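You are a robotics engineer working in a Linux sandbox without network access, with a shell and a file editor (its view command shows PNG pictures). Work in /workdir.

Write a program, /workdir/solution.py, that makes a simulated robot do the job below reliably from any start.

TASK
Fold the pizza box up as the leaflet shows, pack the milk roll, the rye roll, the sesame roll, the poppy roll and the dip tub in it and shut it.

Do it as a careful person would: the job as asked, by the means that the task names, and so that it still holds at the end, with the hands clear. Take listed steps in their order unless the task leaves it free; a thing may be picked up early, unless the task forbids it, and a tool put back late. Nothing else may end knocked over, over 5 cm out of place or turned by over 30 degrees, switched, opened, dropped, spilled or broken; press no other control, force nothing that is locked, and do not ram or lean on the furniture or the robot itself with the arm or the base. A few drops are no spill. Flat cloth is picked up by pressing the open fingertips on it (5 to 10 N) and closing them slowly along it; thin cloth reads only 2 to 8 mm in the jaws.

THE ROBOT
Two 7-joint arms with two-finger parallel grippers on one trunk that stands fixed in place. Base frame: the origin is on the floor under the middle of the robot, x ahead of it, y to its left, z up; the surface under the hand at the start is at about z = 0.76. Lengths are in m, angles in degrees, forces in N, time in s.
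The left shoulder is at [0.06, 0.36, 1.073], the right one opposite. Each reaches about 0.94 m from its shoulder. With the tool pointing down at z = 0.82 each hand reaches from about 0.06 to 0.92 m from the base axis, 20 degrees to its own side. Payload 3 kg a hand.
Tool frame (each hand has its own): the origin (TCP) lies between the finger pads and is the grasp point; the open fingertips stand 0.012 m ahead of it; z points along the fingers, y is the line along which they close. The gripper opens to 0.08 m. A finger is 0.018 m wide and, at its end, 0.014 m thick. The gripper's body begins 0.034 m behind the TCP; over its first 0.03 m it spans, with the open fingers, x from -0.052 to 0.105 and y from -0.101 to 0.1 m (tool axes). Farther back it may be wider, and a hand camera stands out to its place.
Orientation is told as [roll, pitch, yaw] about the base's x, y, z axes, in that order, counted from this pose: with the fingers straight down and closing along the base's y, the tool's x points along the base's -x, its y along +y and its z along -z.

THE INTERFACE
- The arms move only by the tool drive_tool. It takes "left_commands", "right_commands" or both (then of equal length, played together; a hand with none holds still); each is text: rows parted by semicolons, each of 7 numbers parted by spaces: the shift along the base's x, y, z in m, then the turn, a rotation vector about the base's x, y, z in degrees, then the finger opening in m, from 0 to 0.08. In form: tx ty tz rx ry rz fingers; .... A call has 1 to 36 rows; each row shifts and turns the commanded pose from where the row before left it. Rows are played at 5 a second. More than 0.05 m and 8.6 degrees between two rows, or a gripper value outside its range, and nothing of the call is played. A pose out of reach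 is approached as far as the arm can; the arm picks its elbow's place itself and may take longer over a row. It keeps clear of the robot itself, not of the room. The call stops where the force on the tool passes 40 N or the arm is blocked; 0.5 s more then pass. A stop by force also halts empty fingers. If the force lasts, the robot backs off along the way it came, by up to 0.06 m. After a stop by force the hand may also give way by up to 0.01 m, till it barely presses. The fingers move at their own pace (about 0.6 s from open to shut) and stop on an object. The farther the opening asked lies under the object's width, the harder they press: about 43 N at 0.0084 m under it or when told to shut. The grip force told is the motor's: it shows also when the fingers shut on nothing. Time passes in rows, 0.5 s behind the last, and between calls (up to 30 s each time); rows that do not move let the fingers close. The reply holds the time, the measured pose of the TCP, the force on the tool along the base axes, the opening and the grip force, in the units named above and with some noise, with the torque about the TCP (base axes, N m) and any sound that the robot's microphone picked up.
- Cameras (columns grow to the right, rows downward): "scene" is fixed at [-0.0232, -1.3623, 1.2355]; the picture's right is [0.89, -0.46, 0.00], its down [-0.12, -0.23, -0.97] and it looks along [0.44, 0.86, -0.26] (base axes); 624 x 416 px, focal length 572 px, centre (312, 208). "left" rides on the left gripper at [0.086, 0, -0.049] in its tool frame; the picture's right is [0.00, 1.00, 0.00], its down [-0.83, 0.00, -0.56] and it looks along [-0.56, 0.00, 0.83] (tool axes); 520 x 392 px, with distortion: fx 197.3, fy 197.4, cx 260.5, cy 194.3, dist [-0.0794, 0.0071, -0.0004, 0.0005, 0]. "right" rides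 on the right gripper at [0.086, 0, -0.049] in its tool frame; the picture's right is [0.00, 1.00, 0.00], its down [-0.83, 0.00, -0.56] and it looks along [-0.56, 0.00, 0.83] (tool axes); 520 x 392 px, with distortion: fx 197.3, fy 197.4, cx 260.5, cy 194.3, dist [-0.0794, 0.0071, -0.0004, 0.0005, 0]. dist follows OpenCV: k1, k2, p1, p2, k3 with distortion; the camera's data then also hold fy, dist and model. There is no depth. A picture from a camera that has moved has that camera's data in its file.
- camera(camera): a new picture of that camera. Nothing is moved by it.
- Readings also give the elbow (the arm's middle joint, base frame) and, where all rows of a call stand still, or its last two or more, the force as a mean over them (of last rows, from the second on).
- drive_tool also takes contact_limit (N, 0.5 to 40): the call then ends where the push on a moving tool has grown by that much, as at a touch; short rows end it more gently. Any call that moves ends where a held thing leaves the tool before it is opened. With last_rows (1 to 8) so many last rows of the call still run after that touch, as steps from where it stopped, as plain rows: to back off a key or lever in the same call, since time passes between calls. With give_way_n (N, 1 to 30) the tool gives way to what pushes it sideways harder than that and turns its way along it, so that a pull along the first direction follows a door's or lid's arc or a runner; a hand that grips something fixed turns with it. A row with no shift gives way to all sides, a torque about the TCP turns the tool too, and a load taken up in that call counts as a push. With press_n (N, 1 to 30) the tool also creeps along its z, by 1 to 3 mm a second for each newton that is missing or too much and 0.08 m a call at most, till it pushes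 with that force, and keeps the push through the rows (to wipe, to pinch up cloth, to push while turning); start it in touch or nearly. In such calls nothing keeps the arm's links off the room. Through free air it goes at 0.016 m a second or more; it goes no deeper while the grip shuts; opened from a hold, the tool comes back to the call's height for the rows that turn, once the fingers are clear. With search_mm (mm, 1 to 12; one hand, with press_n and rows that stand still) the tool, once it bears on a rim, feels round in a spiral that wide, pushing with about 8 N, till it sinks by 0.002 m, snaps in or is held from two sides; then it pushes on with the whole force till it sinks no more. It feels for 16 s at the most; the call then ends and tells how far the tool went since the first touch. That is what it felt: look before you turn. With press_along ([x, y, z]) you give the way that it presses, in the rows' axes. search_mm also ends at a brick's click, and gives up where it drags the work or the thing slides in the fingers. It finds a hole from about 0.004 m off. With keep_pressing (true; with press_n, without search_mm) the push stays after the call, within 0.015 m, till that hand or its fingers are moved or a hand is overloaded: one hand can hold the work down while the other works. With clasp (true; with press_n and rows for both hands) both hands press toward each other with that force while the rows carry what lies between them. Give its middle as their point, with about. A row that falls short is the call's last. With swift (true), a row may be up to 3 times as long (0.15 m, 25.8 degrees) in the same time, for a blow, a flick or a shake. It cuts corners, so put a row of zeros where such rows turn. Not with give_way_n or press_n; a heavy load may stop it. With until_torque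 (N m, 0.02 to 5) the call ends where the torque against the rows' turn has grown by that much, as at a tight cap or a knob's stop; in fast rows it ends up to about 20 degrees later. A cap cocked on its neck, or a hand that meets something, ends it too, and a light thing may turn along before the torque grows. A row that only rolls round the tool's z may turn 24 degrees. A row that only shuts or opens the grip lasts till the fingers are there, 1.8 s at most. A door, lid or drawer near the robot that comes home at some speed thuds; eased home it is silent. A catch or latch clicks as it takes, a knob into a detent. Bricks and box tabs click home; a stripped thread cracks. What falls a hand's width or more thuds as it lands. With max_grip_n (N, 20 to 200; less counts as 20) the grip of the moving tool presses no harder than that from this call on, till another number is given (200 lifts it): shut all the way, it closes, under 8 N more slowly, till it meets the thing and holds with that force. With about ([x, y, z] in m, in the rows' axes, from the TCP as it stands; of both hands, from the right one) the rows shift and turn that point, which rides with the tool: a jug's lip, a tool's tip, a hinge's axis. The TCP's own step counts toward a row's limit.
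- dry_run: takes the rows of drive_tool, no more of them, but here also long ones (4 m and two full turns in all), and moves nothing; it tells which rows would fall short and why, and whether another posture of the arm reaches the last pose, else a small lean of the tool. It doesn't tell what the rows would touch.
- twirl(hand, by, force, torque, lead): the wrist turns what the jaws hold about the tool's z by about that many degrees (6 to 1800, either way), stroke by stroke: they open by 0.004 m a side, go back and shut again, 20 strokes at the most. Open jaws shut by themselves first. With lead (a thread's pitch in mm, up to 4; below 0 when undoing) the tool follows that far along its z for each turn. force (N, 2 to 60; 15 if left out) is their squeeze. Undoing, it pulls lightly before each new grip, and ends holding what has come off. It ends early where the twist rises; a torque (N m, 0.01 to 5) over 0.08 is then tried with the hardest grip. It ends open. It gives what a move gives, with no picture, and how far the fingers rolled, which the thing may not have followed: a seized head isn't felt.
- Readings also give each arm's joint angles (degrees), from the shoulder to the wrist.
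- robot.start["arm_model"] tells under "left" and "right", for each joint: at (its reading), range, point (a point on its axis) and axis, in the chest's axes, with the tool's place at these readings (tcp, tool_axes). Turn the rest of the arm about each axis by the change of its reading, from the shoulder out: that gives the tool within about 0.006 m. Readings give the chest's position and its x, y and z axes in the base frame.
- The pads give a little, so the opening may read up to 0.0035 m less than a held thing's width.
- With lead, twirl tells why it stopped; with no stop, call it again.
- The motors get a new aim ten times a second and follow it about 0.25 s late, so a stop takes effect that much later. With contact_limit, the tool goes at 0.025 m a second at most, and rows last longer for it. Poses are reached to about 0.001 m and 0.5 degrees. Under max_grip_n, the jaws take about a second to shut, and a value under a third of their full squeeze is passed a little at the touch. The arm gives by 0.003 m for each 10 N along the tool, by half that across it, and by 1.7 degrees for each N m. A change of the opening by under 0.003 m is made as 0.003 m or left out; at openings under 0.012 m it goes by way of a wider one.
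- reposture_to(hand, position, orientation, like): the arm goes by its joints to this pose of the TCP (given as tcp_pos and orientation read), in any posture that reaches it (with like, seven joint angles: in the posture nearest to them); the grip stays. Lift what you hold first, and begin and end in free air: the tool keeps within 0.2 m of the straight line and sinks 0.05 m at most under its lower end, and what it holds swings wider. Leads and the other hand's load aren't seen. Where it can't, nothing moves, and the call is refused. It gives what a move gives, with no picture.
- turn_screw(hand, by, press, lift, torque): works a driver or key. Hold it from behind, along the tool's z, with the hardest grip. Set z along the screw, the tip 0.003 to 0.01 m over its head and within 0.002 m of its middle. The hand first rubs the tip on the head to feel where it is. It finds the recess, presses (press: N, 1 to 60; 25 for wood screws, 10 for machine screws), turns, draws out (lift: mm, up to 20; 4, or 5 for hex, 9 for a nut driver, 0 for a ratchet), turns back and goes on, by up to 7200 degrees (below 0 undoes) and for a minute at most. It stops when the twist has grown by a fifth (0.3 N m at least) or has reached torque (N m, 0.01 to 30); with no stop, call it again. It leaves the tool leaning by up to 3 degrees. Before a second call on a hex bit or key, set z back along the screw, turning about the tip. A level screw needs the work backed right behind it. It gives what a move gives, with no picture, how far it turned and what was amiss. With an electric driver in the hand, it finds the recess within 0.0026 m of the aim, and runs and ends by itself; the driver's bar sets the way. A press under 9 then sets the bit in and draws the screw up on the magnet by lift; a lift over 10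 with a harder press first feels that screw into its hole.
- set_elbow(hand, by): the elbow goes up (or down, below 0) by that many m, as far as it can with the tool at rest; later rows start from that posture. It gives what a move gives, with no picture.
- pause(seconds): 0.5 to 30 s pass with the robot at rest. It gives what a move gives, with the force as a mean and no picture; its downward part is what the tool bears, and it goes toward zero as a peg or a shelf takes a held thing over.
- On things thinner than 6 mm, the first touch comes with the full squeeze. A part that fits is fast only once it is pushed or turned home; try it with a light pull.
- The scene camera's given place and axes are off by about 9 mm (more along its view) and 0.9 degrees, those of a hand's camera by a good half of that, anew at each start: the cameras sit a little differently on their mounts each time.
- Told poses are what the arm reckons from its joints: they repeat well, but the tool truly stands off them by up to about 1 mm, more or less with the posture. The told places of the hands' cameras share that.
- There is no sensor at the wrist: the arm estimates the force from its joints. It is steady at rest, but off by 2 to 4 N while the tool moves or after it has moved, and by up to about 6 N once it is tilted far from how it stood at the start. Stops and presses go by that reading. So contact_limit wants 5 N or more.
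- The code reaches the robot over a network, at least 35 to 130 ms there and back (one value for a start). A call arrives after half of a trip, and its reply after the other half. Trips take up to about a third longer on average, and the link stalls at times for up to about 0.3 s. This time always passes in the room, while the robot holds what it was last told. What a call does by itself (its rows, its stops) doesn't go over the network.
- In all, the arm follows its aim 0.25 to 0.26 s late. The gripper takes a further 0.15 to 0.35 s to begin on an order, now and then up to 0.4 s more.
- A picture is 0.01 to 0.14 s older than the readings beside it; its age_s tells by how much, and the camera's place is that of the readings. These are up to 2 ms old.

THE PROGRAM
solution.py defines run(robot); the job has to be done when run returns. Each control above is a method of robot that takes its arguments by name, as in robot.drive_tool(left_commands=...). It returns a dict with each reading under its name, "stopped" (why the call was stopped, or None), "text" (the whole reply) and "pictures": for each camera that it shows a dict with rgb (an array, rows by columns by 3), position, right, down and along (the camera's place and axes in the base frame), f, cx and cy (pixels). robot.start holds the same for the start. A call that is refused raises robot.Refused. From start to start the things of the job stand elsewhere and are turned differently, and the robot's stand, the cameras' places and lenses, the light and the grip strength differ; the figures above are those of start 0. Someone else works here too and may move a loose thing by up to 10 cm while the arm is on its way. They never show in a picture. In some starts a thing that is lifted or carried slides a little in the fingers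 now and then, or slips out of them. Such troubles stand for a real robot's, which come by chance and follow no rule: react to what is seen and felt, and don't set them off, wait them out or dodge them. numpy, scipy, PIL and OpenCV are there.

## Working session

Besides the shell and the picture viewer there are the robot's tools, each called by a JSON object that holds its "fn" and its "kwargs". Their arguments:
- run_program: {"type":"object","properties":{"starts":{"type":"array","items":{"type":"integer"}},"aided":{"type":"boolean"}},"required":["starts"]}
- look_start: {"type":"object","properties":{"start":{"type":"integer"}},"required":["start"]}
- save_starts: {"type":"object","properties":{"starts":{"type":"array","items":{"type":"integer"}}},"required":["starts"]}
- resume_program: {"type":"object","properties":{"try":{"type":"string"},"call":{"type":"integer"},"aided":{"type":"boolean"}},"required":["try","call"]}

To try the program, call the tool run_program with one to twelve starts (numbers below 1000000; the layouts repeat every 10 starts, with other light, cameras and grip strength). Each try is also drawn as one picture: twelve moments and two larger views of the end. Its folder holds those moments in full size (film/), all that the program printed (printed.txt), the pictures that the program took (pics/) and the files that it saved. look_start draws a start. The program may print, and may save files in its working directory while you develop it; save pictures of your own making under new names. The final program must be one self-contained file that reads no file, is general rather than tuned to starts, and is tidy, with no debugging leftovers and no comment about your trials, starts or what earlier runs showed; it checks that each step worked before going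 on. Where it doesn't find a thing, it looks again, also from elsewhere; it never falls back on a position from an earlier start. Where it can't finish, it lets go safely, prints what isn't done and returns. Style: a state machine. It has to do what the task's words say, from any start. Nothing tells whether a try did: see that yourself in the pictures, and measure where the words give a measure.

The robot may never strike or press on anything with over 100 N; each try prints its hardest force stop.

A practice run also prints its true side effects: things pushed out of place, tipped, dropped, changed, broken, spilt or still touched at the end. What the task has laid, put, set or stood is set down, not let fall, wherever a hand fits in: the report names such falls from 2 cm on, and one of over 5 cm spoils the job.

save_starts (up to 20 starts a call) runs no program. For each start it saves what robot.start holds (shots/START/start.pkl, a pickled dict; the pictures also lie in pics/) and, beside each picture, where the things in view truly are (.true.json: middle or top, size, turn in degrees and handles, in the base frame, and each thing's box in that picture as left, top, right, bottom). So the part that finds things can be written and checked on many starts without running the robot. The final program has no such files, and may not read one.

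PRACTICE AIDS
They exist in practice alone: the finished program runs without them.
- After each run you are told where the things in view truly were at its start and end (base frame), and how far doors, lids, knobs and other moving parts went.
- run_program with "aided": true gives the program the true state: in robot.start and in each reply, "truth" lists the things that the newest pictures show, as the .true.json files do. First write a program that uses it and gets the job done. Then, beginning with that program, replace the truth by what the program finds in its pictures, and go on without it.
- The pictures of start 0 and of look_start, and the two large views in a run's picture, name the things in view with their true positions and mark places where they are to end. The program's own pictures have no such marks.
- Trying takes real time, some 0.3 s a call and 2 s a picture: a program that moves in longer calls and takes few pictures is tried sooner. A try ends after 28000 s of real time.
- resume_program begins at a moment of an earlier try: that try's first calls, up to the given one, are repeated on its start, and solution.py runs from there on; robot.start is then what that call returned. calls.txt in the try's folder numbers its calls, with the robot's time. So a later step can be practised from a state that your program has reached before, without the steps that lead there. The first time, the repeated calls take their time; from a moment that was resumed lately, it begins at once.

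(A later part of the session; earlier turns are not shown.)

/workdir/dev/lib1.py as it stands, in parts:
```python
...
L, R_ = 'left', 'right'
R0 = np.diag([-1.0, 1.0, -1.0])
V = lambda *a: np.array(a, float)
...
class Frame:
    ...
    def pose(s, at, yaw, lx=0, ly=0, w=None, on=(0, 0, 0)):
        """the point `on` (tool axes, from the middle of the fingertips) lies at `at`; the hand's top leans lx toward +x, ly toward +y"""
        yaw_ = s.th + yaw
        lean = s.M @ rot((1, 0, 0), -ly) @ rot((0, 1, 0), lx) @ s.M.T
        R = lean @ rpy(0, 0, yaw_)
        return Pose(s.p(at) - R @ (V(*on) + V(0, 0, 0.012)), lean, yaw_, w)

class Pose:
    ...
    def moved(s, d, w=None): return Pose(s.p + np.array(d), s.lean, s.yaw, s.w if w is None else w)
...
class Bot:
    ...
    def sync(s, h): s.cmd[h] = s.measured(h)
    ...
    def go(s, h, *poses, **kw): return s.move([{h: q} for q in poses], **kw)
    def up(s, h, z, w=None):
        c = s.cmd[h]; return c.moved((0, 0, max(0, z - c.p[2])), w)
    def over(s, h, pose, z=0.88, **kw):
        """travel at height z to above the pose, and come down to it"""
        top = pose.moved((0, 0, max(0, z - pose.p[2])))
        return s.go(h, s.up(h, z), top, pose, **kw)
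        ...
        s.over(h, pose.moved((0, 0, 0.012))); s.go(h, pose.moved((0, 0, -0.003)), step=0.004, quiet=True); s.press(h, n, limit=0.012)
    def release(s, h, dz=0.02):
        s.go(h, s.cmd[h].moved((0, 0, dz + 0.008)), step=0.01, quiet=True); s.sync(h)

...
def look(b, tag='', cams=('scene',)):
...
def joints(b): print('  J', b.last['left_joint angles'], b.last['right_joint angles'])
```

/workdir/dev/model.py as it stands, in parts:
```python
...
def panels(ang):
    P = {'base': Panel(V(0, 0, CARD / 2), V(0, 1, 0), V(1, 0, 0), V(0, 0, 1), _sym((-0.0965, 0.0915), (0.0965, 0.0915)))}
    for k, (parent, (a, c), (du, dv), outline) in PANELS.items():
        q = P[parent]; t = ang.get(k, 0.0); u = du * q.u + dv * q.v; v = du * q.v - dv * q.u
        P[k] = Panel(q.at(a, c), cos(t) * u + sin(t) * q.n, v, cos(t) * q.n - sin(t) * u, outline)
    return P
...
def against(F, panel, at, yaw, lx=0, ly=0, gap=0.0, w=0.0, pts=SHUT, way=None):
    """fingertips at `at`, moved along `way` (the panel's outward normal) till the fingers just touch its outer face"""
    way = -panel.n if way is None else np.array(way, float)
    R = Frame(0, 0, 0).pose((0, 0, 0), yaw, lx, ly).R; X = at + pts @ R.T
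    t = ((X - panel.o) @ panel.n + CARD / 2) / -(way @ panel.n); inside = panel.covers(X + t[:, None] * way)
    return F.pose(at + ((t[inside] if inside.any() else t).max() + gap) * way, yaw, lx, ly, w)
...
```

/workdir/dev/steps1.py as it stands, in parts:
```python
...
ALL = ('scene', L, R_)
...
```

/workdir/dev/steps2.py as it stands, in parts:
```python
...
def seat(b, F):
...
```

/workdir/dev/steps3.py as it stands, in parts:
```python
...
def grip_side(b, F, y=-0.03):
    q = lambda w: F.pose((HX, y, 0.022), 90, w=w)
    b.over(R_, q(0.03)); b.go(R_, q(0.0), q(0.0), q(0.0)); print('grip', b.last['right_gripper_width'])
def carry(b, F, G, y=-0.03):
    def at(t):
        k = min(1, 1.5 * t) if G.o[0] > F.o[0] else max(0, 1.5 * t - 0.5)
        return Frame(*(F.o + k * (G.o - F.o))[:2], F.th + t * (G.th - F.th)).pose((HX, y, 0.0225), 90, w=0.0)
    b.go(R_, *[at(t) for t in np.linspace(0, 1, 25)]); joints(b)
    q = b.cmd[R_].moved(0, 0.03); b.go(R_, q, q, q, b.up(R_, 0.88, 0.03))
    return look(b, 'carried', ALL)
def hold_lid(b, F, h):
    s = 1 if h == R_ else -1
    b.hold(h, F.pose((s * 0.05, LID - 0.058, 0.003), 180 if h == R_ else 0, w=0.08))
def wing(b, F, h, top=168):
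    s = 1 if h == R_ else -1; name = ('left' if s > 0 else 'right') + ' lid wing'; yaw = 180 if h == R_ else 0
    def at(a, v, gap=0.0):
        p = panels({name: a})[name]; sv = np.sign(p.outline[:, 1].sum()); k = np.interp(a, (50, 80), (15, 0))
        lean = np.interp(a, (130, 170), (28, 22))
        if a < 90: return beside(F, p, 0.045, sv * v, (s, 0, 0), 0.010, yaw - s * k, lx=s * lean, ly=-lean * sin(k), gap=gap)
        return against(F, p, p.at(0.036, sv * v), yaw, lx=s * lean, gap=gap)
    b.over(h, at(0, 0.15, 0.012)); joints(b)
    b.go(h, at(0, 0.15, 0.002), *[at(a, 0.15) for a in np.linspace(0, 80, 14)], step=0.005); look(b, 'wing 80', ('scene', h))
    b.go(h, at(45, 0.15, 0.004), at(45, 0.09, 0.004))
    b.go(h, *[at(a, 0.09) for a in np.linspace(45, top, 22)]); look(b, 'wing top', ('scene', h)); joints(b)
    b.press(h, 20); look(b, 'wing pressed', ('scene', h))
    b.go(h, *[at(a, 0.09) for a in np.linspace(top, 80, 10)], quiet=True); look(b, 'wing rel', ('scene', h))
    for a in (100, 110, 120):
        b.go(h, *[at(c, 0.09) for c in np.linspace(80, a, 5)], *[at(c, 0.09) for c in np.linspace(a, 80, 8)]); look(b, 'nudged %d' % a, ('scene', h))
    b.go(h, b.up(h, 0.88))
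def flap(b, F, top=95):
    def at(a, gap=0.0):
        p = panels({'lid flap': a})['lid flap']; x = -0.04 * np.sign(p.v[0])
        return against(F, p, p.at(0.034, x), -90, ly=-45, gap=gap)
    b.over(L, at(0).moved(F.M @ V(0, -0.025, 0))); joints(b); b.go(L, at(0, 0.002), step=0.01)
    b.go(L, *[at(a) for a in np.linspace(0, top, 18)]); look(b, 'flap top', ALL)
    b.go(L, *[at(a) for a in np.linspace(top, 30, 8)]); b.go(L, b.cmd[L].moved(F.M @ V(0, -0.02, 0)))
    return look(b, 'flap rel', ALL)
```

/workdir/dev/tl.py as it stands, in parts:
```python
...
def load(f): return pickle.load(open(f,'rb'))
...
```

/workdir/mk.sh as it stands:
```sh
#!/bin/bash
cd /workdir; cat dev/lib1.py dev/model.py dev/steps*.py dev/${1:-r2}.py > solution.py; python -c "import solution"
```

{"fn": "resume_program", "kwargs": {"try": "033_start7", "call": 148, "aided": true}}

```text
start 7: the program crashed; ended at 303 s after 65 calls; force stops 0; side effects: none; picture: runs/034_start7/film.png
truly, at the start (base frame, m): pizza box middle [0.586, -0.151, 0.761], turned -171.0 degrees; milk roll middle [0.487, 0.222, 0.782], turned -90.0 degrees; pizza box inside top [0.586, -0.153, 0.763], turned -171.0 degrees; rye roll middle [0.487, 0.138, 0.781], turned -65.0 degrees; sesame roll middle [0.573, 0.222, 0.781], turned -40.0 degrees; poppy roll middle [0.573, 0.138, 0.781], turned -15.0 degrees; dip tub middle [0.667, 0.129, 0.773], turned -85.0 degrees; pizza box right side middle [0.47, -0.171, 0.761], turned to 0.0 degrees (shut 90.0, open 0.0); pizza box right back ear middle [0.49, -0.291, 0.761], turned to 0.0 degrees (shut 90.0, open 0.0); pizza box back wall middle [0.606, -0.273, 0.761], turned to -0.0 degrees (shut 90.0, open 0.0); bread board middle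 [0.53, 0.18, 0.764], turned -90.0 degrees; pizza box right front ear middle [0.45, -0.05, 0.761], turned to -0.0 degrees (shut 90.0, open 0.0); pizza box front wall middle [0.566, -0.03, 0.761], turned to -0.0 degrees (shut 90.0, open 0.0); pizza box left side middle [0.703, -0.132, 0.761], turned to 0.0 degrees (shut 90.0, open 0.0); pizza box wall top middle [0.561, 0.0, 0.761], turned to -0.0 degrees (shut 90.0, open 0.0); pizza box left back ear middle [0.723, -0.253, 0.761], turned to 0.0 degrees (shut 90.0, open 0.0)
truly, at the end (base frame, m): pizza box middle [0.665, -0.155, 0.761], turned 90.0 degrees; pizza box inside top [0.663, -0.155, 0.763], turned 90.0 degrees; poppy roll middle [0.573, 0.138, 0.781], turned -15.0 degrees; dip tub middle [0.667, 0.129, 0.773], turned -85.0 degrees; pizza box right lid wing middle [0.42, -0.07, 0.784], turned to 96.9 degrees (shut 90.0, open 0.0); pizza box left lid wing middle [0.42, -0.263, 0.764], turned to 1.2 degrees (shut 90.0, open 0.0); pizza box lid middle [0.424, -0.155, 0.763], turned to -1.4 degrees (shut 90.0, open 0.0); pizza box right back ear middle [0.571, -0.093, 0.788], turned to 88.6 degrees (shut 90.0, open 0.0); pizza box back wall middle [0.542, -0.155, 0.762], turned to 1.6 degrees (shut 90.0, open 0.0); pizza box lid flap middle [0.31, -0.155, 0.763], turned to 0.0 degrees (shut 90.0, open 0.0); pizza box left back ear middle [0.57, -0.217, 0.788], turned to 86.3 degrees (shut 90.0, open 0.0); pizza box right side middle [0.665, -0.063, 0.788], turned to 89.4 degrees (shut 90.0, open 0.0); bread board middle [0.53, 0.18, 0.764], turned -90.0 degrees; pizza box left side middle [0.665, -0.247, 0.788], turned to 89.9 degrees (shut 90.0, open 0.0); pizza box wall top middle [0.759, -0.155, 0.815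], turned to 87.5 degrees (shut 90.0, open 0.0); pizza box inner wall middle [0.755, -0.155, 0.789], turned to 91.7 degrees (shut 90.0, open 0.0)
truly, parts that move: pizza box right side turns from 90 (shut) to 0 (open) degrees: 0 at the start, 0 to 89.5 on the way, 89.4 at the end; pizza box right back ear turns from 90 (shut) to 0 (open) degrees: 0 at the start, 0 to 88.7 on the way, 88.6 at the end; pizza box back wall turns from 90 (shut) to 0 (open) degrees: -0 at the start, -0 to 1.6 on the way, 1.6 at the end; pizza box right front ear turns from 90 (shut) to 0 (open) degrees: -0 at the start, -0 to 90.1 on the way, 89.6 at the end; pizza box front wall turns from 90 (shut) to 0 (open) degrees: -0 at the start, -0 to 90.5 on the way, 89.5 at the end; pizza box left side turns from 90 (shut) to 0 (open) degrees: 0 at the start, 0 to 89.9 on the way, 89.9 at the end; pizza box wall top turns from 90 (shut) to 0 (open) degrees: -0 at the start, -0 to 97.3 on the way, 87.5 at the end; pizza box left back ear turns from 90 (shut) to 0 (open) degrees: 0 at the start, 0 to 86.4 on the way, 86.3 at the end
w=92 wt=88 fw=90 FL [-1  4  7] FR [-4 -3 23]
  J [11.1, 59.9, 52.4, 94.9, 127.7, -33.2, -188.2] [14.4, 19.9, 5.1, 148.9, -8.4, 11.3, -62.4]
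wing pressed t284 (0.6656, -0.1548, -89.9) tilt 2 rlw=172 lbe=86 rbe=89 ls=90 rs=89 lfe=90 iw=92 wt=88 fw=90 FL [-3  6 18] FR [-4 -4 22]
wing rel t286 (0.6656, -0.1548, -89.9) tilt 2 rlw=97 lbe=86 rbe=89 ls=90 rs=89 lfe=90 iw=92 wt=88 fw=90 FL [-1 -1  0] FR [-4 -3 23]
nudged 100 t290 (0.6656, -0.1548, -89.9) tilt 1 rlw=97 lbe=86 rbe=89 ls=90 rs=89 lfe=90 iw=92 wt=88 fw=90 FL [1 0 1] FR [-4 -4 23]
nudged 110 t293 (0.6658, -0.1548, -90.0) tilt 1 rlw=97 lbe=86 rbe=89 ls=90 rs=89 lfe=90 iw=92 wt=88 fw=90 FL [-1 -1  0] FR [-4 -3 23]
nudged 120 t297 (0.6658, -0.1548, -90.0) tilt 1 rlw=97 lbe=86 rbe=89 ls=90 rs=89 lfe=90 iw=92 wt=88 fw=90 FL [-1 -1  0] FR [-4 -3 23]
left done t301 (0.6649, -0.1553, -90.0) tilt 0 rlw=97 rbe=89 bw=2 lbe=86 rs=89 ls=90 wt=88 iw=92 FL [0 1 0] FR [-2  1 -1]
Traceback (most recent call last):
  File "solution.py", line 323, in run
    hold_lid(b, F, L); wing(b, F, R_)
    ~~~~~~~~^^^^^^^^^
  File "solution.py", line 288, in hold_lid
    b.hold(h, F.pose((s * 0.05, LID - 0.058, 0.003), 180 if h == R_ else 0, w=0.08))
    ~~~~~~^^^^^^^^^^^^^^^^^^^^^^^^^^^^^^^^^^^^^^^^^^^^^^^^^^^^^^^^^^^^^^^^^^^^^^^^^^
  File "solution.py", line 93, in hold
    s.over(h, pose.moved((0, 0, 0.012))); s.go(h, pose.moved((0, 0, -0.003)), step=0.004, quiet=True); s.press(h, n, limit=0.012)
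    ~~~~~~^^^^^^^^^^^^^^^^^^^^^^^^^^^^^^
  File "solution.py", line 82, in over
    return s.go(h, s.up(h, z), top, pose, **kw)
           ~~~~^^^^^^^^^^^^^^^^^^^^^^^^^^^^^^^^
  File "solution.py", line 76, in go
    def go(s, h, *poses, **kw): return s.move([{h: q} for q in poses], **kw)
                                       ~~~~~~^^^^^^^^^^^^^^^^^^^^^^^^^^^^^^^
  File "solution.py", line 69, in move
    if 'out of reach' in s.last['text']: raise RuntimeError([l[:300] for l in s.last['text'].split('\n') if 'out of reach' in l])
                                         ^^^^^^^^^^^^^^^^^^^^^^^^^^^^^^^^^^^^^^^^^^^^^^^^^^^^^^^^^^^^^^^^^^^^^^^^^^^^^^^^^^^^^^^^
RuntimeError: ['left hand out of reach, approached as far as the arm can: row 2 (row 2: joint 6, 7 at its end (1 is at the shoulder); short by 0.007 m and 3.0 degrees)']
```

```bash
cd /workdir; cut -c1-170 runs/034_start7/printed.txt | sed -E 's/ (lbe|rbe|lfe|rfe|ls|rs)=[0-9]+//g' | head -32
```

```text
start t224 (0.4672, -0.1554, -1.0) tilt 0 iw=110 fw=90 wt=70 FL [-2  2 11] FR [ 0  0 19]
lean 10 t226 (0.4672, -0.1554, -1.0) tilt 0 iw=112 fw=90 wt=68 FL [-1  4 16] FR [ 0 -1 20]
lean 5 t228 (0.4672, -0.1554, -1.0) tilt 0 iw=105 fw=90 wt=76 FL [-3  3 15] FR [ 0 -1 19]
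lean 2 t230 (0.4672, -0.1554, -1.0) tilt 0 iw=101 fw=90 wt=79 FL [ 0 -1 14] FR [ 0 -1 20]
SOUND heard: click, click
lean 0 t231 (0.4672, -0.1554, -1.0) tilt 0 iw=100 fw=90 wt=80 FL [-2 -1 13] FR [ 0 -1 19]
opened t233 (0.4670, -0.1554, -1.0) tilt 0 iw=99 fw=90 wt=80 FL [-1 -1 -1] FR [-1 -1 20]
pressed t237 (0.4672, -0.1554, -1.0) tilt 0 fw=90 iw=92 wt=87 FL [-8  4 18] FR [ 0 -1 19]
grip 0.0026
  J [63.4, -2.4, -27.6, 147.0, -1.8, 35.1, -53.9] [15.4, 32.3, -4.1, 118.6, 4.7, 29.1, 8.1]
carried t257 (0.6652, -0.1556, -90.1) tilt 0 wt=88 iw=92 bw=2 fw=90 FL [-1 -1  0] FR [-1  1 -1]
  J [74.2, 29.2, -19.9, 136.0, 122.9, 21.6, -138.3] [14.5, 19.9, 5.1, 149.0, -8.3, 11.3, -62.2]
wing 80 t271 (0.6652, -0.1548, -90.0) tilt 2 rlw=72 iw=92 wt=88 fw=90 FL [ 1  7 -1] FR [-5 -4 23]
wing top t281 (0.6656, -0.1548, -89.9) tilt 1 rlw=167 iw=92 wt=88 fw=90 FL [-1  4  7] FR [-4 -3 23]
  J [11.1, 59.9, 52.4, 94.9, 127.7, -33.2, -188.2] [14.4, 19.9, 5.1, 148.9, -8.4, 11.3, -62.4]
wing pressed t284 (0.6656, -0.1548, -89.9) tilt 2 rlw=172 iw=92 wt=88 fw=90 FL [-3  6 18] FR [-4 -4 22]
wing rel t286 (0.6656, -0.1548, -89.9) tilt 2 rlw=97 iw=92 wt=88 fw=90 FL [-1 -1  0] FR [-4 -3 23]
nudged 100 t290 (0.6656, -0.1548, -89.9) tilt 1 rlw=97 iw=92 wt=88 fw=90 FL [1 0 1] FR [-4 -4 23]
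nudged 110 t293 (0.6658, -0.1548, -90.0) tilt 1 rlw=97 iw=92 wt=88 fw=90 FL [-1 -1  0] FR [-4 -3 23]
nudged 120 t297 (0.6658, -0.1548, -90.0) tilt 1 rlw=97 iw=92 wt=88 fw=90 FL [-1 -1  0] FR [-4 -3 23]
left done t301 (0.6649, -0.1553, -90.0) tilt 0 rlw=97 bw=2 wt=88 iw=92 FL [0 1 0] FR [-2  1 -1]
Traceback (most recent call last):
  File "solution.py", line 323, in run
    hold_lid(b, F, L); wing(b, F, R_)
    ~~~~~~~~^^^^^^^^^
  File "solution.py", line 288, in hold_lid
    b.hold(h, F.pose((s * 0.05, LID - 0.058, 0.003), 180 if h == R_ else 0, w=0.08))
    ~~~~~~^^^^^^^^^^^^^^^^^^^^^^^^^^^^^^^^^^^^^^^^^^^^^^^^^^^^^^^^^^^^^^^^^^^^^^^^^^
```

```bash
cd /workdir; tail -8 runs/034_start7/calls.txt | tr '\n' ';'
python - <<'E'
s=open('/workdir/dev/lib1.py').read()
s=s.replace("    def release(s, h, dz","""    def tidy(s, h, pose):
        \"\"\"to the pose by the joints, in the plain posture with the elbow up\"\"\"
        m = 1 if h == L else -1; az = -m * np.degrees(np.arctan2(pose.p[1] - m * 0.36, pose.p[0] - 0.06))
        e = Rot.from_matrix(pose.R @ R0).as_euler('xyz', degrees=True)
        s.last = s.r.reposture_to(hand=h, position=[float(x) for x in pose.p], orientation=[float(x) for x in e], like=[float(x) for x in (az, 15, 0, 130, 0, 40, az + m * pose.yaw)])
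        s.sync(h); print('tidy', h, s.last[h + '_joint angles'], s.last['stopped'], np.round(s.cmd[h].p - pose.p, 4), round(s.cmd[h].yaw - pose.yaw, 1))
    def release(s, h, dz""")
open('/workdir/dev/lib1.py','w').write(s)
s=open('/workdir/dev/steps3.py').read()
i=s.index("    for a in (100, 110, 120):"); j=s.index("def flap(")
s=s[:i]+"    b.go(h, b.up(h, 0.95)); joints(b); b.tidy(h, F.pose((s * 0.15, -0.2, 0.2), yaw))\n"+s[j:]
s+='''def raise_lid(b, F, fl):
    def at(a, gap=0.0):
        p = panels({'back wall': a, 'lid': 0.15 * a})['lid']; x = -0.04 * np.sign(p.v[0]); lean = np.interp(a, (30, 80), (45, 25))
        return against(F, p, p.at(0.168, x), -90, ly=-lean, gap=gap)
    b.over(L, at(0).moved(F.M @ V(0, -0.06, 0))); b.go(L, at(0, 0.004), step=0.01); joints(b)
    for a0, a1 in ((0, 30), (30, 60), (60, 90)):
        b.go(L, *[at(a) for a in np.linspace(a0, a1, 8)]); look(b, 'lid %d' % a1, ALL); joints(b)
    b.go(L, *[at(a) for a in np.linspace(90, 25, 12)]); b.go(L, b.cmd[L].moved(F.M @ V(0, -0.05, 0)), b.up(L, 1.05).moved(F.M @ V(0, -0.05, 0)))
    return look(b, 'lid rel', ALL)
'''
open('/workdir/dev/steps3.py','w').write(s)
E
cat > dev/r2.py <<'E'

def run(robot):
    b = Bot(robot)
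    F = look(b, 'start', ALL)
    b.go(L, b.up(L, 0.95)); b.tidy(L, F.pose((-0.15, -0.2, 0.2), 0))
    hold_lid(b, F, L); wing(b, F, R_)
    b.release(L); b.go(L, b.up(L, 0.88), F.pose((-0.12, -0.38, 0.12), -90, w=0.0)); F = look(b, 'right done', ALL)
    hold_lid(b, F, R_); F = flap(b, F)
    b.release(R_); grip_side(b, F, 0.06)
    F = raise_lid(b, F, 45)
E
./mk.sh
```

```text
206 296.9 s camera;207 297.9 s drive_tool;208 299.1 s drive_tool;209 301.2 s drive_tool;210 301.3 s camera;211 301.4 s camera;212 301.5 s camera;213 303.0 s drive_tool;
```

```bash
cd /workdir; sed -i 's/grip_side(b, F, 0.06)/grip_side(b, F, 0.072)/' dev/r2.py; ./mk.sh; cat > show.sh <<'E'
#!/bin/bash
# show.sh [n]: printed text of the newest run, without the settled hinges
d=$(ls -d /workdir/runs/*/ | tail -1); cut -c1-230 $d/printed.txt | sed -E 's/ (lbe|rbe|lfe|rfe|ls|rs|fw|wt|iw)=(8[5-9]|9[0-3])\b//g' | head -${1:-15}
E
chmod +x show.sh
```

```text
(no output)
```

{"fn": "resume_program", "kwargs": {"try": "034_start7", "call": 212, "aided": true}}

```text
start 7: the program crashed; ended at 303 s after 4 calls; force stops 0; side effects: none; picture: runs/035_start7/film.png
truly, at the start (base frame, m): pizza box middle [0.586, -0.151, 0.761], turned -171.0 degrees; milk roll middle [0.487, 0.222, 0.782], turned -90.0 degrees; pizza box inside top [0.586, -0.153, 0.763], turned -171.0 degrees; rye roll middle [0.487, 0.138, 0.781], turned -65.0 degrees; sesame roll middle [0.573, 0.222, 0.781], turned -40.0 degrees; poppy roll middle [0.573, 0.138, 0.781], turned -15.0 degrees; dip tub middle [0.667, 0.129, 0.773], turned -85.0 degrees; pizza box right side middle [0.47, -0.171, 0.761], turned to 0.0 degrees (shut 90.0, open 0.0); pizza box right back ear middle [0.49, -0.291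, 0.761], turned to 0.0 degrees (shut 90.0, open 0.0); pizza box back wall middle [0.606, -0.273, 0.761], turned to -0.0 degrees (shut 90.0, open 0.0); bread board middle [0.53, 0.18, 0.764], turned -90.0 degrees; pizza box right front ear middle [0.45, -0.05, 0.761], turned to -0.0 degrees (shut 90.0, open 0.0); pizza box front wall middle [0.566, -0.03, 0.761], turned to -0.0 degrees (shut 90.0, open 0.0); pizza box left side middle [0.703, -0.132, 0.761], turned to 0.0 degrees (shut 90.0, open 0.0); pizza box wall top middle [0.561, 0.0, 0.761], turned to -0.0 degrees (shut 90.0, open 0.0); pizza box left back ear middle [0.723, -0.253, 0.761], turned to 0.0 degrees (shut 90.0, open 0.0)
truly, at the end (base frame, m): pizza box middle [0.665, -0.155, 0.761], turned 90.0 degrees; pizza box inside top [0.663, -0.155, 0.763], turned 90.0 degrees; poppy roll middle [0.573, 0.138, 0.781], turned -15.0 degrees; dip tub middle [0.667, 0.129, 0.773], turned -85.0 degrees; pizza box left lid wing middle [0.42, -0.263, 0.764], turned to 1.2 degrees (shut 90.0, open 0.0); pizza box right lid wing middle [0.42, -0.07, 0.784], turned to 96.9 degrees (shut 90.0, open 0.0); pizza box lid middle [0.424, -0.155, 0.763], turned to -1.4 degrees (shut 90.0, open 0.0); pizza box lid flap middle [0.31, -0.155, 0.763], turned to 0.0 degrees (shut 90.0, open 0.0); pizza box right back ear middle [0.571, -0.093, 0.788], turned to 88.6 degrees (shut 90.0, open 0.0); pizza box back wall middle [0.542, -0.155, 0.762], turned to 1.6 degrees (shut 90.0, open 0.0); pizza box left back ear middle [0.57, -0.217, 0.788], turned to 86.3 degrees (shut 90.0, open 0.0); pizza box right side middle [0.665, -0.063, 0.788], turned to 89.4 degrees (shut 90.0, open 0.0); bread board middle [0.53, 0.18, 0.764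], turned -90.0 degrees; pizza box left side middle [0.665, -0.247, 0.788], turned to 89.9 degrees (shut 90.0, open 0.0); pizza box wall top middle [0.759, -0.155, 0.815], turned to 87.5 degrees (shut 90.0, open 0.0); pizza box inner wall middle [0.755, -0.155, 0.789], turned to 91.7 degrees (shut 90.0, open 0.0)
truly, parts that move: pizza box right side turns from 90 (shut) to 0 (open) degrees: 0 at the start, 0 to 89.5 on the way, 89.4 at the end; pizza box right back ear turns from 90 (shut) to 0 (open) degrees: 0 at the start, 0 to 88.7 on the way, 88.6 at the end; pizza box back wall turns from 90 (shut) to 0 (open) degrees: -0 at the start, -0 to 1.6 on the way, 1.6 at the end; pizza box right front ear turns from 90 (shut) to 0 (open) degrees: -0 at the start, -0 to 90.1 on the way, 89.6 at the end; pizza box front wall turns from 90 (shut) to 0 (open) degrees: -0 at the start, -0 to 90.5 on the way, 89.5 at the end; pizza box left side turns from 90 (shut) to 0 (open) degrees: 0 at the start, 0 to 89.9 on the way, 89.9 at the end; pizza box wall top turns from 90 (shut) to 0 (open) degrees: -0 at the start, -0 to 87.5 on the way, 87.5 at the end; pizza box left back ear turns from 90 (shut) to 0 (open) degrees: 0 at the start, 0 to 86.4 on the way, 86.3 at the end
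start t302 (0.6649, -0.1553, -90.0) tilt 0 rlw=97 rbe=89 bw=2 lbe=86 rs=89 ls=90 wt=88 iw=92 FL [0 1 0] FR [-1  1 -1]
Traceback (most recent call last):
  File "solution.py", line 330, in run
    b.go(L, b.up(L, 0.95)); b.tidy(L, F.pose((-0.15, -0.2, 0.2), 0))
    ~~~~^^^^^^^^^^^^^^^^^^
  File "solution.py", line 76, in go
    def go(s, h, *poses, **kw): return s.move([{h: q} for q in poses], **kw)
                                       ~~~~~~^^^^^^^^^^^^^^^^^^^^^^^^^^^^^^^
  File "solution.py", line 69, in move
    if 'out of reach' in s.last['text']: raise RuntimeError([l[:300] for l in s.last['text'].split('\n') if 'out of reach' in l])
                                         ^^^^^^^^^^^^^^^^^^^^^^^^^^^^^^^^^^^^^^^^^^^^^^^^^^^^^^^^^^^^^^^^^^^^^^^^^^^^^^^^^^^^^^^^
RuntimeError: ['left hand out of reach, approached as far as the arm can: row 2 (row 2: joint 6, 7 at its end (1 is at the shoulder); short by 0.026 m and 1.0 degrees)']
```

```bash
cd /workdir; ./show.sh 12
```

```text
start t302 (0.6649, -0.1553, -90.0) tilt 0 rlw=97 bw=2 FL [0 1 0] FR [-1  1 -1]
Traceback (most recent call last):
  File "solution.py", line 330, in run
    b.go(L, b.up(L, 0.95)); b.tidy(L, F.pose((-0.15, -0.2, 0.2), 0))
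    ~~~~^^^^^^^^^^^^^^^^^^
  File "solution.py", line 76, in go
    def go(s, h, *poses, **kw): return s.move([{h: q} for q in poses], **kw)
                                       ~~~~~~^^^^^^^^^^^^^^^^^^^^^^^^^^^^^^^
```

```bash
cd /workdir; cat dev/kin.py; python - <<'E'
import pickle
s=pickle.load(open('/workdir/shots/7/start.pkl','rb'))
for j in s['arm_model']['left']['joints'] if 'joints' in s['arm_model']['left'] else [s['arm_model']['left']]: print(j)
E
```

```text
"""Offline arm model: forward/inverse kinematics and a rough clearance measure."""
import numpy as np
from scipy.spatial.transform import Rotation as Rot
DH = [(0, .333, 0), (0, 0, -90), (0, .316, 90), (.0825, 0, 90), (-.0825, .384, -90), (0, 0, 90), (.088, 0, 90)]
LO = np.array([-164, -99, -164, 6, -164, -33, -209.]); HI = np.array([164, 99, 164, 174, 164, 179, 119.])
def frames(h, j):
    s = 1 if h == 'right' else -1
    q = np.radians([s * j[0], j[1], s * j[2], -j[3], s * j[4], 180 - j[5], s * j[6] + 45])
    T = np.eye(4); T[:3, 3] = (0.06, -0.36 * s, 0.74); out = []
    for (a, d, al), t in zip(DH, q):
        ca, sa = np.cos(np.radians(al)), np.sin(np.radians(al)); c, n = np.cos(t), np.sin(t)
        T = T @ np.array([[c, -n, 0, a], [n * ca, c * ca, -sa, -d * sa], [n * sa, c * sa, ca, d * ca], [0, 0, 0, 1]]); out.append(T)
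    E = np.eye(4); E[:3, :3] = Rot.from_euler('z', 135, degrees=True).as_matrix(); E[2, 3] = 0.207
    out.append(T @ E); return out
def jac(h, Fs):
    s = 1 if h == 'right' else -1; sg = [s, 1, s, -1, s, -1, s]; p = Fs[7][:3, 3]
    return np.array([np.r_[np.cross(F[:3, 2], p - F[:3, 3]), F[:3, 2]] * g for F, g in zip(Fs[:7], sg)]).T
HOME = np.array([10, -10, 5, 125, 2, 65, 15.])
def ik(h, p, R, j, it=60, bias=0.05):
    j = np.array(j, float)
    for k in range(it):
        Fs = frames(h, j); T = Fs[7]
        e = np.r_[p - T[:3, 3], Rot.from_matrix(R @ T[:3, :3].T).as_rotvec()]
        if np.linalg.norm(e) < 1e-4 and k > 5: break
        J = jac(h, Fs); Ji = J.T @ np.linalg.inv(J @ J.T + 1e-4 * np.eye(6))
        d = Ji @ e + (np.eye(7) - Ji @ J) @ (np.radians(HOME - j) * [1, 1, 1, 1, 1, 1, 0]) * bias * (k < 5)
        d *= min(1, 0.2 / max(1e-9, np.abs(d).max())); j = np.clip(j + np.degrees(d), LO, HI)
    return j, np.linalg.norm(e[:3]), np.degrees(np.linalg.norm(e[3:]))
def track(h, p, R, j):
    T = frames(h, j)[7]; p0, R0 = T[:3, 3], T[:3, :3]; rv = Rot.from_matrix(R @ R0.T).as_rotvec()
    n = int(max(np.linalg.norm(p - p0) / 0.03, np.linalg.norm(rv) / 0.12)) + 1
    for i in range(1, n + 1): j, a, b = ik(h, p0 + (p - p0) * i / n, Rot.from_rotvec(rv * i / n).as_matrix() @ R0, j, it=8 if i < n else 40)
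    return j, a, b
def spheres(h, j, w=0.08):
    Fs = frames(h, j); P = [F[:3, 3] for F in Fs]; out = []
    def seg(a, b, r, n, nm):
        for t in np.linspace(0, 1, n): out.append((a + (b - a) * t, r, nm))
    s = 1 if h == 'right' else -1
    seg(np.array([0.06, -0.36 * s, 0.78]), P[0], 0.075, 7, 'base'); seg(P[1] - Fs[1][:3, 2] * .06, P[1] + Fs[1][:3, 2] * .06, .06, 3, 'shoulder')
    seg(P[1], P[2], .06, 7, 'upper'); seg(P[3] - Fs[3][:3, 2] * .06, P[3] + Fs[3][:3, 2] * .06, .06, 3, 'elbow')
    a = P[4] - Fs[4][:3, 2] * .384
    seg(a, P[4] - Fs[4][:3, 2] * .22, .06, 4, 'fore'); seg(P[4] - Fs[4][:3, 2] * .2 + Fs[4][:3, 1] * .07, P[4] + Fs[4][:3, 1] * .08, .04, 5, 'fore2')
    seg(P[4] - Fs[4][:3, 1] * .01, P[4] + Fs[4][:3, 1] * .07, .058, 3, 'wrist'); seg(P[6] - Fs[6][:3, 2] * .05, P[6] + Fs[6][:3, 2] * .08, .047, 5, 'link7')
    T = Fs[7]; t = lambda *v: T[:3, 3] + T[:3, :3] @ np.array(v)
    for z in (-.058, -.08): seg(t(0, -.078, z), t(0, .078, z), .026, 7, 'hand')
    seg(t(.03, 0, -.1), t(.09, 0, -.062), .014, 4, 'stalk'); seg(t(.09, -.01, -.065), t(.09, .01, -.065), .022, 2, 'cam'); out.append((t(-.038, 0, -.08), .02, 'box'))
    for g in (-1, 1): seg(t(0, g * (w / 2 + .007), .003), t(0, g * (w / 2 + .012), -.03), .011, 3, 'finger')
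    return np.array([o[0] for o in out]), np.array([o[1] for o in out]), [o[2] for o in out]
def gap(A, B):
    D = np.linalg.norm(A[0][:, None] - B[0][None], axis=2) - A[1][:, None] - B[1][None]
    i, k = np.unravel_index(D.argmin(), D.shape); return D[i, k], A[2][i], B[2][k]
def selfgap(A):
    a = [i for i, n in enumerate(A[2]) if n in ('base', 'shoulder')]; b = [i for i, n in enumerate(A[2]) if n in ('fore2', 'wrist', 'link7', 'hand', 'stalk', 'cam', 'box')]
    sub = lambda I: (A[0][I], A[1][I], [A[2][i] for i in I]); return gap(sub(a), sub(b))
def check(tag, poses, J=None):
    """poses: {hand: [(p, R, w), ...]} tracked in turn from HOME"""
    S = {}; txt = tag; J = dict(J or {})
    for h, ps in poses.items():
        j = J.get(h, HOME)
        for p, R, w in ps: j, a, b = track(h, np.array(p), R, j)
        J[h] = j; S[h] = spheres(h, j, w)
        txt += ' | %s %s' % (h[0], np.round(j).astype(int).tolist()) + (' MISS %.0fmm %.0fdeg' % (a * 1000, b) if a > .001 or b > .5 else '')
        g = selfgap(S[h])
        if g[0] < .05: txt += ' SELF %.0f %s %s' % (g[0] * 1000, g[1], g[2])
    if len(S) == 2: g = gap(S['left'], S['right']); txt += ' | gap %.0f %s %s' % (g[0] * 1000, g[1], g[2])
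    print(txt); return J
def best(h, p, R, w=0.0, other=None, n=40, seed=0, top=2):
    rng = np.random.default_rng(seed); res = []
    for k in range(n):
        j0 = HOME + rng.normal(size=7) * [50, 40, 60, 30, 70, 40, 70]
        j, a, b = ik(h, np.array(p), R, np.clip(j0, LO, HI), it=80, bias=0)
        if a > .0005 or b > .3: continue
        S = spheres(h, j, w); m = np.min(np.minimum(j - LO, HI - j)); g = selfgap(S)[0]
        if other is not None: g = min(g, gap(S, other)[0])
        arm = [i for i, nm in enumerate(S[2]) if nm in ('elbow', 'fore', 'fore2', 'wrist')]
        low = np.min(S[0][arm, 2] - S[1][arm]) - 0.76
        res.append((min(m, 25) + min(g, .06) * 500 + min(low, .08) * 300 - 0.03 * np.abs(j - HOME)[:6].sum(), np.round(j).astype(int).tolist(), int(m), int(g * 1000), int(low * 1000)))
    return sorted(res, reverse=True)[:top]
{'at': [9.63, -17.85, 8.94, 125.22, 2.88, 72.43, 17.25], 'range': [[-164.0, 164.0], [-99.0, 99.0], [-164.0, 164.0], [6.0, 174.0], [-164.0, 164.0], [-33.0, 179.0], [-209.0, 119.0]], 'point': [[0.06, 0.36, 0.0], [0.06, 0.36, 0.0], [-0.0355, 0.3762, 0.3008], [0.0388, 0.3506, 0.3258], [0.4109, 0.2305, 0.2885], [0.4109, 0.2305, 0.2885], [0.495, 0.2044, 0.1816]], 'axis': [[0.0, 0.0, -1.0], [0.1672, 0.9859, 0.0], [0.3022, -0.0513, -0.9519], [0.311, 0.9492, 0.0476], [-0.9104, 0.2832, 0.3015], [0.2969, 0.9549, -0.0004], [-0.0003, 0.0005, 1.0]], 'slides': [False, False, False, False, False, False, False], 'tcp': [0.495, 0.2043, 0.0816], 'tool_axes': [[-1.0, 0.0003, -0.0003], [0.0003, 1.0, -0.0005], [0.0003, -0.0005, -1.0]]}
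```

```bash
cd /workdir; grep -n "257\.\|256\." runs/034_start7/calls.txt | tr '\n' ';'
python - <<'E'
s=open('/workdir/dev/lib1.py').read()
s=s.replace("(az, 15, 0, 130, 0, 40, az + m * pose.yaw)","(az - 15, 20, 15, 130, 0, 40, az + m * pose.yaw)")
open('/workdir/dev/lib1.py','w').write(s)
s=open('/workdir/dev/steps3.py').read()
s=s.replace("    b.over(h, at(0, 0.15, 0.012)); joints(b)","    b.go(h, b.up(h, 0.92)); b.tidy(h, F.pose((s * 0.15, -0.3, 0.15), yaw, w=0.0)); b.over(h, at(0, 0.15, 0.012)); joints(b)")
s=s.replace("b.go(h, b.up(h, 0.95)); joints(b); b.tidy(h, F.pose((s * 0.15, -0.2, 0.2), yaw))","b.go(h, b.up(h, 0.9), F.pose((s * 0.15, -0.22, 0.15), yaw)); joints(b)")
s=s.replace("    b.over(L, at(0).moved(F.M @ V(0, -0.025, 0))); joints(b)","    b.go(L, b.up(L, 0.92)); b.tidy(L, F.pose((-0.12, -0.38, 0.15), -90, w=0.0)); b.over(L, at(0).moved(F.M @ V(0, -0.025, 0))); joints(b)")
open('/workdir/dev/steps3.py','w').write(s)
E
cat > dev/r2.py <<'E'

def run(robot):
    b = Bot(robot)
    F = look(b, 'start', ALL)
    hold_lid(b, F, R_); wing(b, F, L)
    b.release(R_); b.go(R_, b.up(R_, 0.88), F.pose((0.16, -0.3, 0.1), 180, w=0.0)); F = look(b, 'left done', ALL)
    hold_lid(b, F, L); wing(b, F, R_)
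    b.release(L); b.go(L, b.up(L, 0.88), F.pose((-0.15, -0.3, 0.12), 0, w=0.0)); F = look(b, 'right done', ALL)
    hold_lid(b, F, R_); F = flap(b, F)
    b.release(R_); grip_side(b, F, 0.072)
    F = raise_lid(b, F, 45)
E
./mk.sh
```

```text
174:174 256.7 s drive_tool;175:175 256.8 s camera;176:176 256.9 s camera;177:177 257.0 s camera;
```

{"fn": "resume_program", "kwargs": {"try": "034_start7", "call": 177, "aided": true}}

```text
start 7: the program crashed; ended at 291 s after 27 calls; force stops 0; side effects: roll box lid is still touched; picture: runs/036_start7/film.png
truly, at the start (base frame, m): pizza box middle [0.586, -0.151, 0.761], turned -171.0 degrees; milk roll middle [0.487, 0.222, 0.782], turned -90.0 degrees; pizza box inside top [0.586, -0.153, 0.763], turned -171.0 degrees; rye roll middle [0.487, 0.138, 0.781], turned -65.0 degrees; sesame roll middle [0.573, 0.222, 0.781], turned -40.0 degrees; poppy roll middle [0.573, 0.138, 0.781], turned -15.0 degrees; dip tub middle [0.667, 0.129, 0.773], turned -85.0 degrees; pizza box right side middle [0.47, -0.171, 0.761], turned to 0.0 degrees (shut 90.0, open 0.0); pizza box right back ear middle [0.49, -0.291, 0.761], turned to 0.0 degrees (shut 90.0, open 0.0); pizza box back wall middle [0.606, -0.273, 0.761], turned to -0.0 degrees (shut 90.0, open 0.0); bread board middle [0.53, 0.18, 0.764], turned -90.0 degrees; pizza box right front ear middle [0.45, -0.05, 0.761], turned to -0.0 degrees (shut 90.0, open 0.0); pizza box front wall middle [0.566, -0.03, 0.761], turned to -0.0 degrees (shut 90.0, open 0.0); pizza box left side middle [0.703, -0.132, 0.761], turned to 0.0 degrees (shut 90.0, open 0.0); pizza box wall top middle [0.561, 0.0, 0.761], turned to -0.0 degrees (shut 90.0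, open 0.0); pizza box left back ear middle [0.723, -0.253, 0.761], turned to 0.0 degrees (shut 90.0, open 0.0)
truly, at the end (base frame, m): pizza box middle [0.666, -0.155, 0.764], turned 90.0 degrees; dip tub middle [0.667, 0.129, 0.773], turned -85.0 degrees; pizza box lid middle [0.424, -0.155, 0.761], turned to 0.0 degrees (shut 90.0, open 0.0); pizza box left lid wing middle [0.421, -0.263, 0.762], turned to 1.2 degrees (shut 90.0, open 0.0); pizza box back wall middle [0.542, -0.155, 0.761], turned to 1.6 degrees (shut 90.0, open 0.0); pizza box left back ear middle [0.57, -0.217, 0.788], turned to 86.3 degrees (shut 90.0, open 0.0); pizza box right lid wing middle [0.421, -0.071, 0.782], turned to 98.0 degrees (shut 90.0, open 0.0); pizza box lid flap middle [0.311, -0.155, 0.761], turned to 0.0 degrees (shut 90.0, open 0.0); pizza box right back ear middle [0.571, -0.092, 0.788], turned to 88.6 degrees (shut 90.0, open 0.0); pizza box left side middle [0.665, -0.247, 0.791], turned to 89.9 degrees (shut 90.0, open 0.0); pizza box right side middle [0.665, -0.063, 0.791], turned to 89.4 degrees (shut 90.0, open 0.0); bread board middle [0.53, 0.18, 0.764], turned -90.0 degrees; pizza box inner wall middle [0.754, -0.155, 0.794], turned to 91.7 degrees (shut 90.0, open 0.0); pizza box wall top middle [0.758, -0.155, 0.82], turned to 87.5 degrees (shut 90.0, open 0.0); pizza box front wall middle [0.762, -0.155, 0.794], turned to 89.5 degrees (shut 90.0, open 0.0)
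truly, parts that move: pizza box right side turns from 90 (shut) to 0 (open) degrees: 0 at the start, 0 to 89.5 on the way, 89.4 at the end; pizza box right back ear turns from 90 (shut) to 0 (open) degrees: 0 at the start, 0 to 88.7 on the way, 88.6 at the end; pizza box back wall turns from 90 (shut) to 0 (open) degrees: -0 at the start, -0 to 1.6 on the way, 1.6 at the end; pizza box right front ear turns from 90 (shut) to 0 (open) degrees: -0 at the start, -0 to 90.1 on the way, 89.6 at the end; pizza box front wall turns from 90 (shut) to 0 (open) degrees: -0 at the start, -0 to 90.5 on the way, 89.5 at the end; pizza box left side turns from 90 (shut) to 0 (open) degrees: 0 at the start, 0 to 89.9 on the way, 89.9 at the end; pizza box wall top turns from 90 (shut) to 0 (open) degrees: -0 at the start, -0 to 87.5 on the way, 87.5 at the end; pizza box left back ear turns from 90 (shut) to 0 (open) degrees: 0 at the start, 0 to 86.4 on the way, 86.3 at the end
start t257 (0.6653, -0.1556, -90.2) tilt 0 ls=90 lbe=86 lfe=90 wt=88 iw=92 bw=2 fw=90 rbe=89 FL [-1 -1  1] FR [-1  2 -1]
tidy left [69.1, 1.8, -19.0, 141.5, 0.8, 36.8, -40.9] None [0.0003 0.0002 0.    ] -0.1
  J [65.1, 27.8, -11.2, 135.0, 123.0, 18.1, -141.2] [14.6, 19.9, 5.0, 148.9, -9.4, 11.5, -61.4]
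wing 80 t274 (0.6654, -0.1552, -90.1) tilt 2 rlw=76 bw=2 lbe=86 rbe=89 ls=90 rs=89 lfe=90 iw=92 wt=88 fw=90 FL [ 1  7 -1] FR [-5 -3 22]
wing top t283 (0.6656, -0.1552, -90.1) tilt 2 rlw=162 bw=2 lbe=86 rbe=89 ls=90 rs=89 lfe=90 iw=92 wt=88 fw=90 FL [0 4 7] FR [-4 -3 22]
  J [12.4, 59.1, 50.7, 93.5, 131.2, -33.1, -191.1] [14.5, 19.9, 5.0, 148.8, -9.5, 11.5, -61.4]
wing pressed t286 (0.6656, -0.1552, -90.1) tilt 2 rlw=172 bw=2 lbe=86 rbe=89 ls=90 rs=89 lfe=90 iw=92 wt=88 fw=90 FL [-2  4 19] FR [-3 -3 22]
wing rel t289 (0.6656, -0.1552, -90.1) tilt 2 rlw=98 bw=2 lbe=86 rbe=89 ls=90 rs=89 lfe=90 iw=92 wt=88 fw=90 FL [0 0 1] FR [-4 -3 23]
Traceback (most recent call last):
  File "solution.py", line 330, in run
    hold_lid(b, F, R_); wing(b, F, L)
                        ~~~~^^^^^^^^^
  File "solution.py", line 308, in wing
    b.go(h, b.up(h, 0.9), F.pose((s * 0.15, -0.22, 0.15), yaw)); joints(b)
    ~~~~^^^^^^^^^^^^^^^^^^^^^^^^^^^^^^^^^^^^^^^^^^^^^^^^^^^^^^^
  File "solution.py", line 76, in go
    def go(s, h, *poses, **kw): return s.move([{h: q} for q in poses], **kw)
                                       ~~~~~~^^^^^^^^^^^^^^^^^^^^^^^^^^^^^^^
  File "solution.py", line 69, in move
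    if 'out of reach' in s.last['text']: raise RuntimeError([l[:300] for l in s.last['text'].split('\n') if 'out of reach' in l])
                                         ^^^^^^^^^^^^^^^^^^^^^^^^^^^^^^^^^^^^^^^^^^^^^^^^^^^^^^^^^^^^^^^^^^^^^^^^^^^^^^^^^^^^^^^^
RuntimeError: ['left hand out of reach, approached as far as the arm can: row 4 (row 4: joint 6, 7 at its end (1 is at the shoulder); short by 0.009 m and 5.0 degrees)']
```

```bash
cd /workdir; ./show.sh 22
```

```text
start t257 (0.6653, -0.1556, -90.2) tilt 0 bw=2 FL [-1 -1  1] FR [-1  2 -1]
tidy left [69.1, 1.8, -19.0, 141.5, 0.8, 36.8, -40.9] None [0.0003 0.0002 0.    ] -0.1
  J [65.1, 27.8, -11.2, 135.0, 123.0, 18.1, -141.2] [14.6, 19.9, 5.0, 148.9, -9.4, 11.5, -61.4]
wing 80 t274 (0.6654, -0.1552, -90.1) tilt 2 rlw=76 bw=2 FL [ 1  7 -1] FR [-5 -3 22]
wing top t283 (0.6656, -0.1552, -90.1) tilt 2 rlw=162 bw=2 FL [0 4 7] FR [-4 -3 22]
  J [12.4, 59.1, 50.7, 93.5, 131.2, -33.1, -191.1] [14.5, 19.9, 5.0, 148.8, -9.5, 11.5, -61.4]
wing pressed t286 (0.6656, -0.1552, -90.1) tilt 2 rlw=172 bw=2 FL [-2  4 19] FR [-3 -3 22]
wing rel t289 (0.6656, -0.1552, -90.1) tilt 2 rlw=98 bw=2 FL [0 0 1] FR [-4 -3 23]
Traceback (most recent call last):
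  File "solution.py", line 330, in run
    hold_lid(b, F, R_); wing(b, F, L)
                        ~~~~^^^^^^^^^
  File "solution.py", line 308, in wing
    b.go(h, b.up(h, 0.9), F.pose((s * 0.15, -0.22, 0.15), yaw)); joints(b)
    ~~~~^^^^^^^^^^^^^^^^^^^^^^^^^^^^^^^^^^^^^^^^^^^^^^^^^^^^^^^
  File "solution.py", line 76, in go
    def go(s, h, *poses, **kw): return s.move([{h: q} for q in poses], **kw)
                                       ~~~~~~^^^^^^^^^^^^^^^^^^^^^^^^^^^^^^^
```

```bash
cd /workdir; cat > dev/r2.py <<'E'

def run(robot):
    b = Bot(robot)
    W = Frame(0, 0, 0)
    J = lambda t: print(t, b.last['left_joint angles'], np.round(b.last['left_elbow'], 2))
    def rep(pose, like):
        e = Rot.from_matrix(pose.R @ R0).as_euler('xyz', degrees=True)
        try: b.last = robot.reposture_to(hand=L, position=[float(x) for x in pose.p], orientation=[float(x) for x in e], like=like); b.sync(L); J('rep %s' % like)
        except robot.Refused as x: print('refused', str(x)[:200])
    b.go(R_, W.pose((0.45, -0.5, 0.3), 0))
    P = lambda x, y, ly=0, lx=0: W.pose((x, y, 0.1), -90, lx=lx, ly=ly)
    b.go(L, P(0.365, -0.02).moved((0, 0, 0.1))); J('a'); b.go(L, P(0.365, -0.02)); J('b')
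    b.go(L, *[P(0.365, -0.02)] * 20); J('still')
    for k in range(2): b.go(L, *[P(0.365, -0.02), P(0.368, -0.02)] * 15); J('wiggle')
    rep(P(0.365, -0.02), [10, 40, 45, 120, -40, 30, -10]); b.go(L, *[P(0.365, -0.02), P(0.368, -0.02)] * 15); J('wiggle')
    rep(P(0.365, -0.02, 28), [10, 50, 50, 110, -60, 30, 0]); b.go(L, *[P(0.365, -0.02, 28), P(0.368, -0.02, 28)] * 15); J('wiggle')
    b.go(L, P(0.425, -0.1, 22)); J('moved'); b.go(L, *[P(0.425, -0.1, 22), P(0.428, -0.1, 22)] * 15); J('wiggle')
    b.go(L, P(0.425, -0.1)); J('upright'); b.go(L, *[P(0.425, -0.1), P(0.428, -0.1)] * 15); J('wiggle')
    b.go(L, P(0.365, -0.02)); J('back')
    for by in (-0.05, -0.05, 0.1):
        b.last = robot.set_elbow(hand=L, by=by); J('elbow %g' % by)
        b.go(L, *[P(0.365, -0.02), P(0.368, -0.02)] * 10); J('wiggle')
E
./mk.sh
```

```text
(no output)
```

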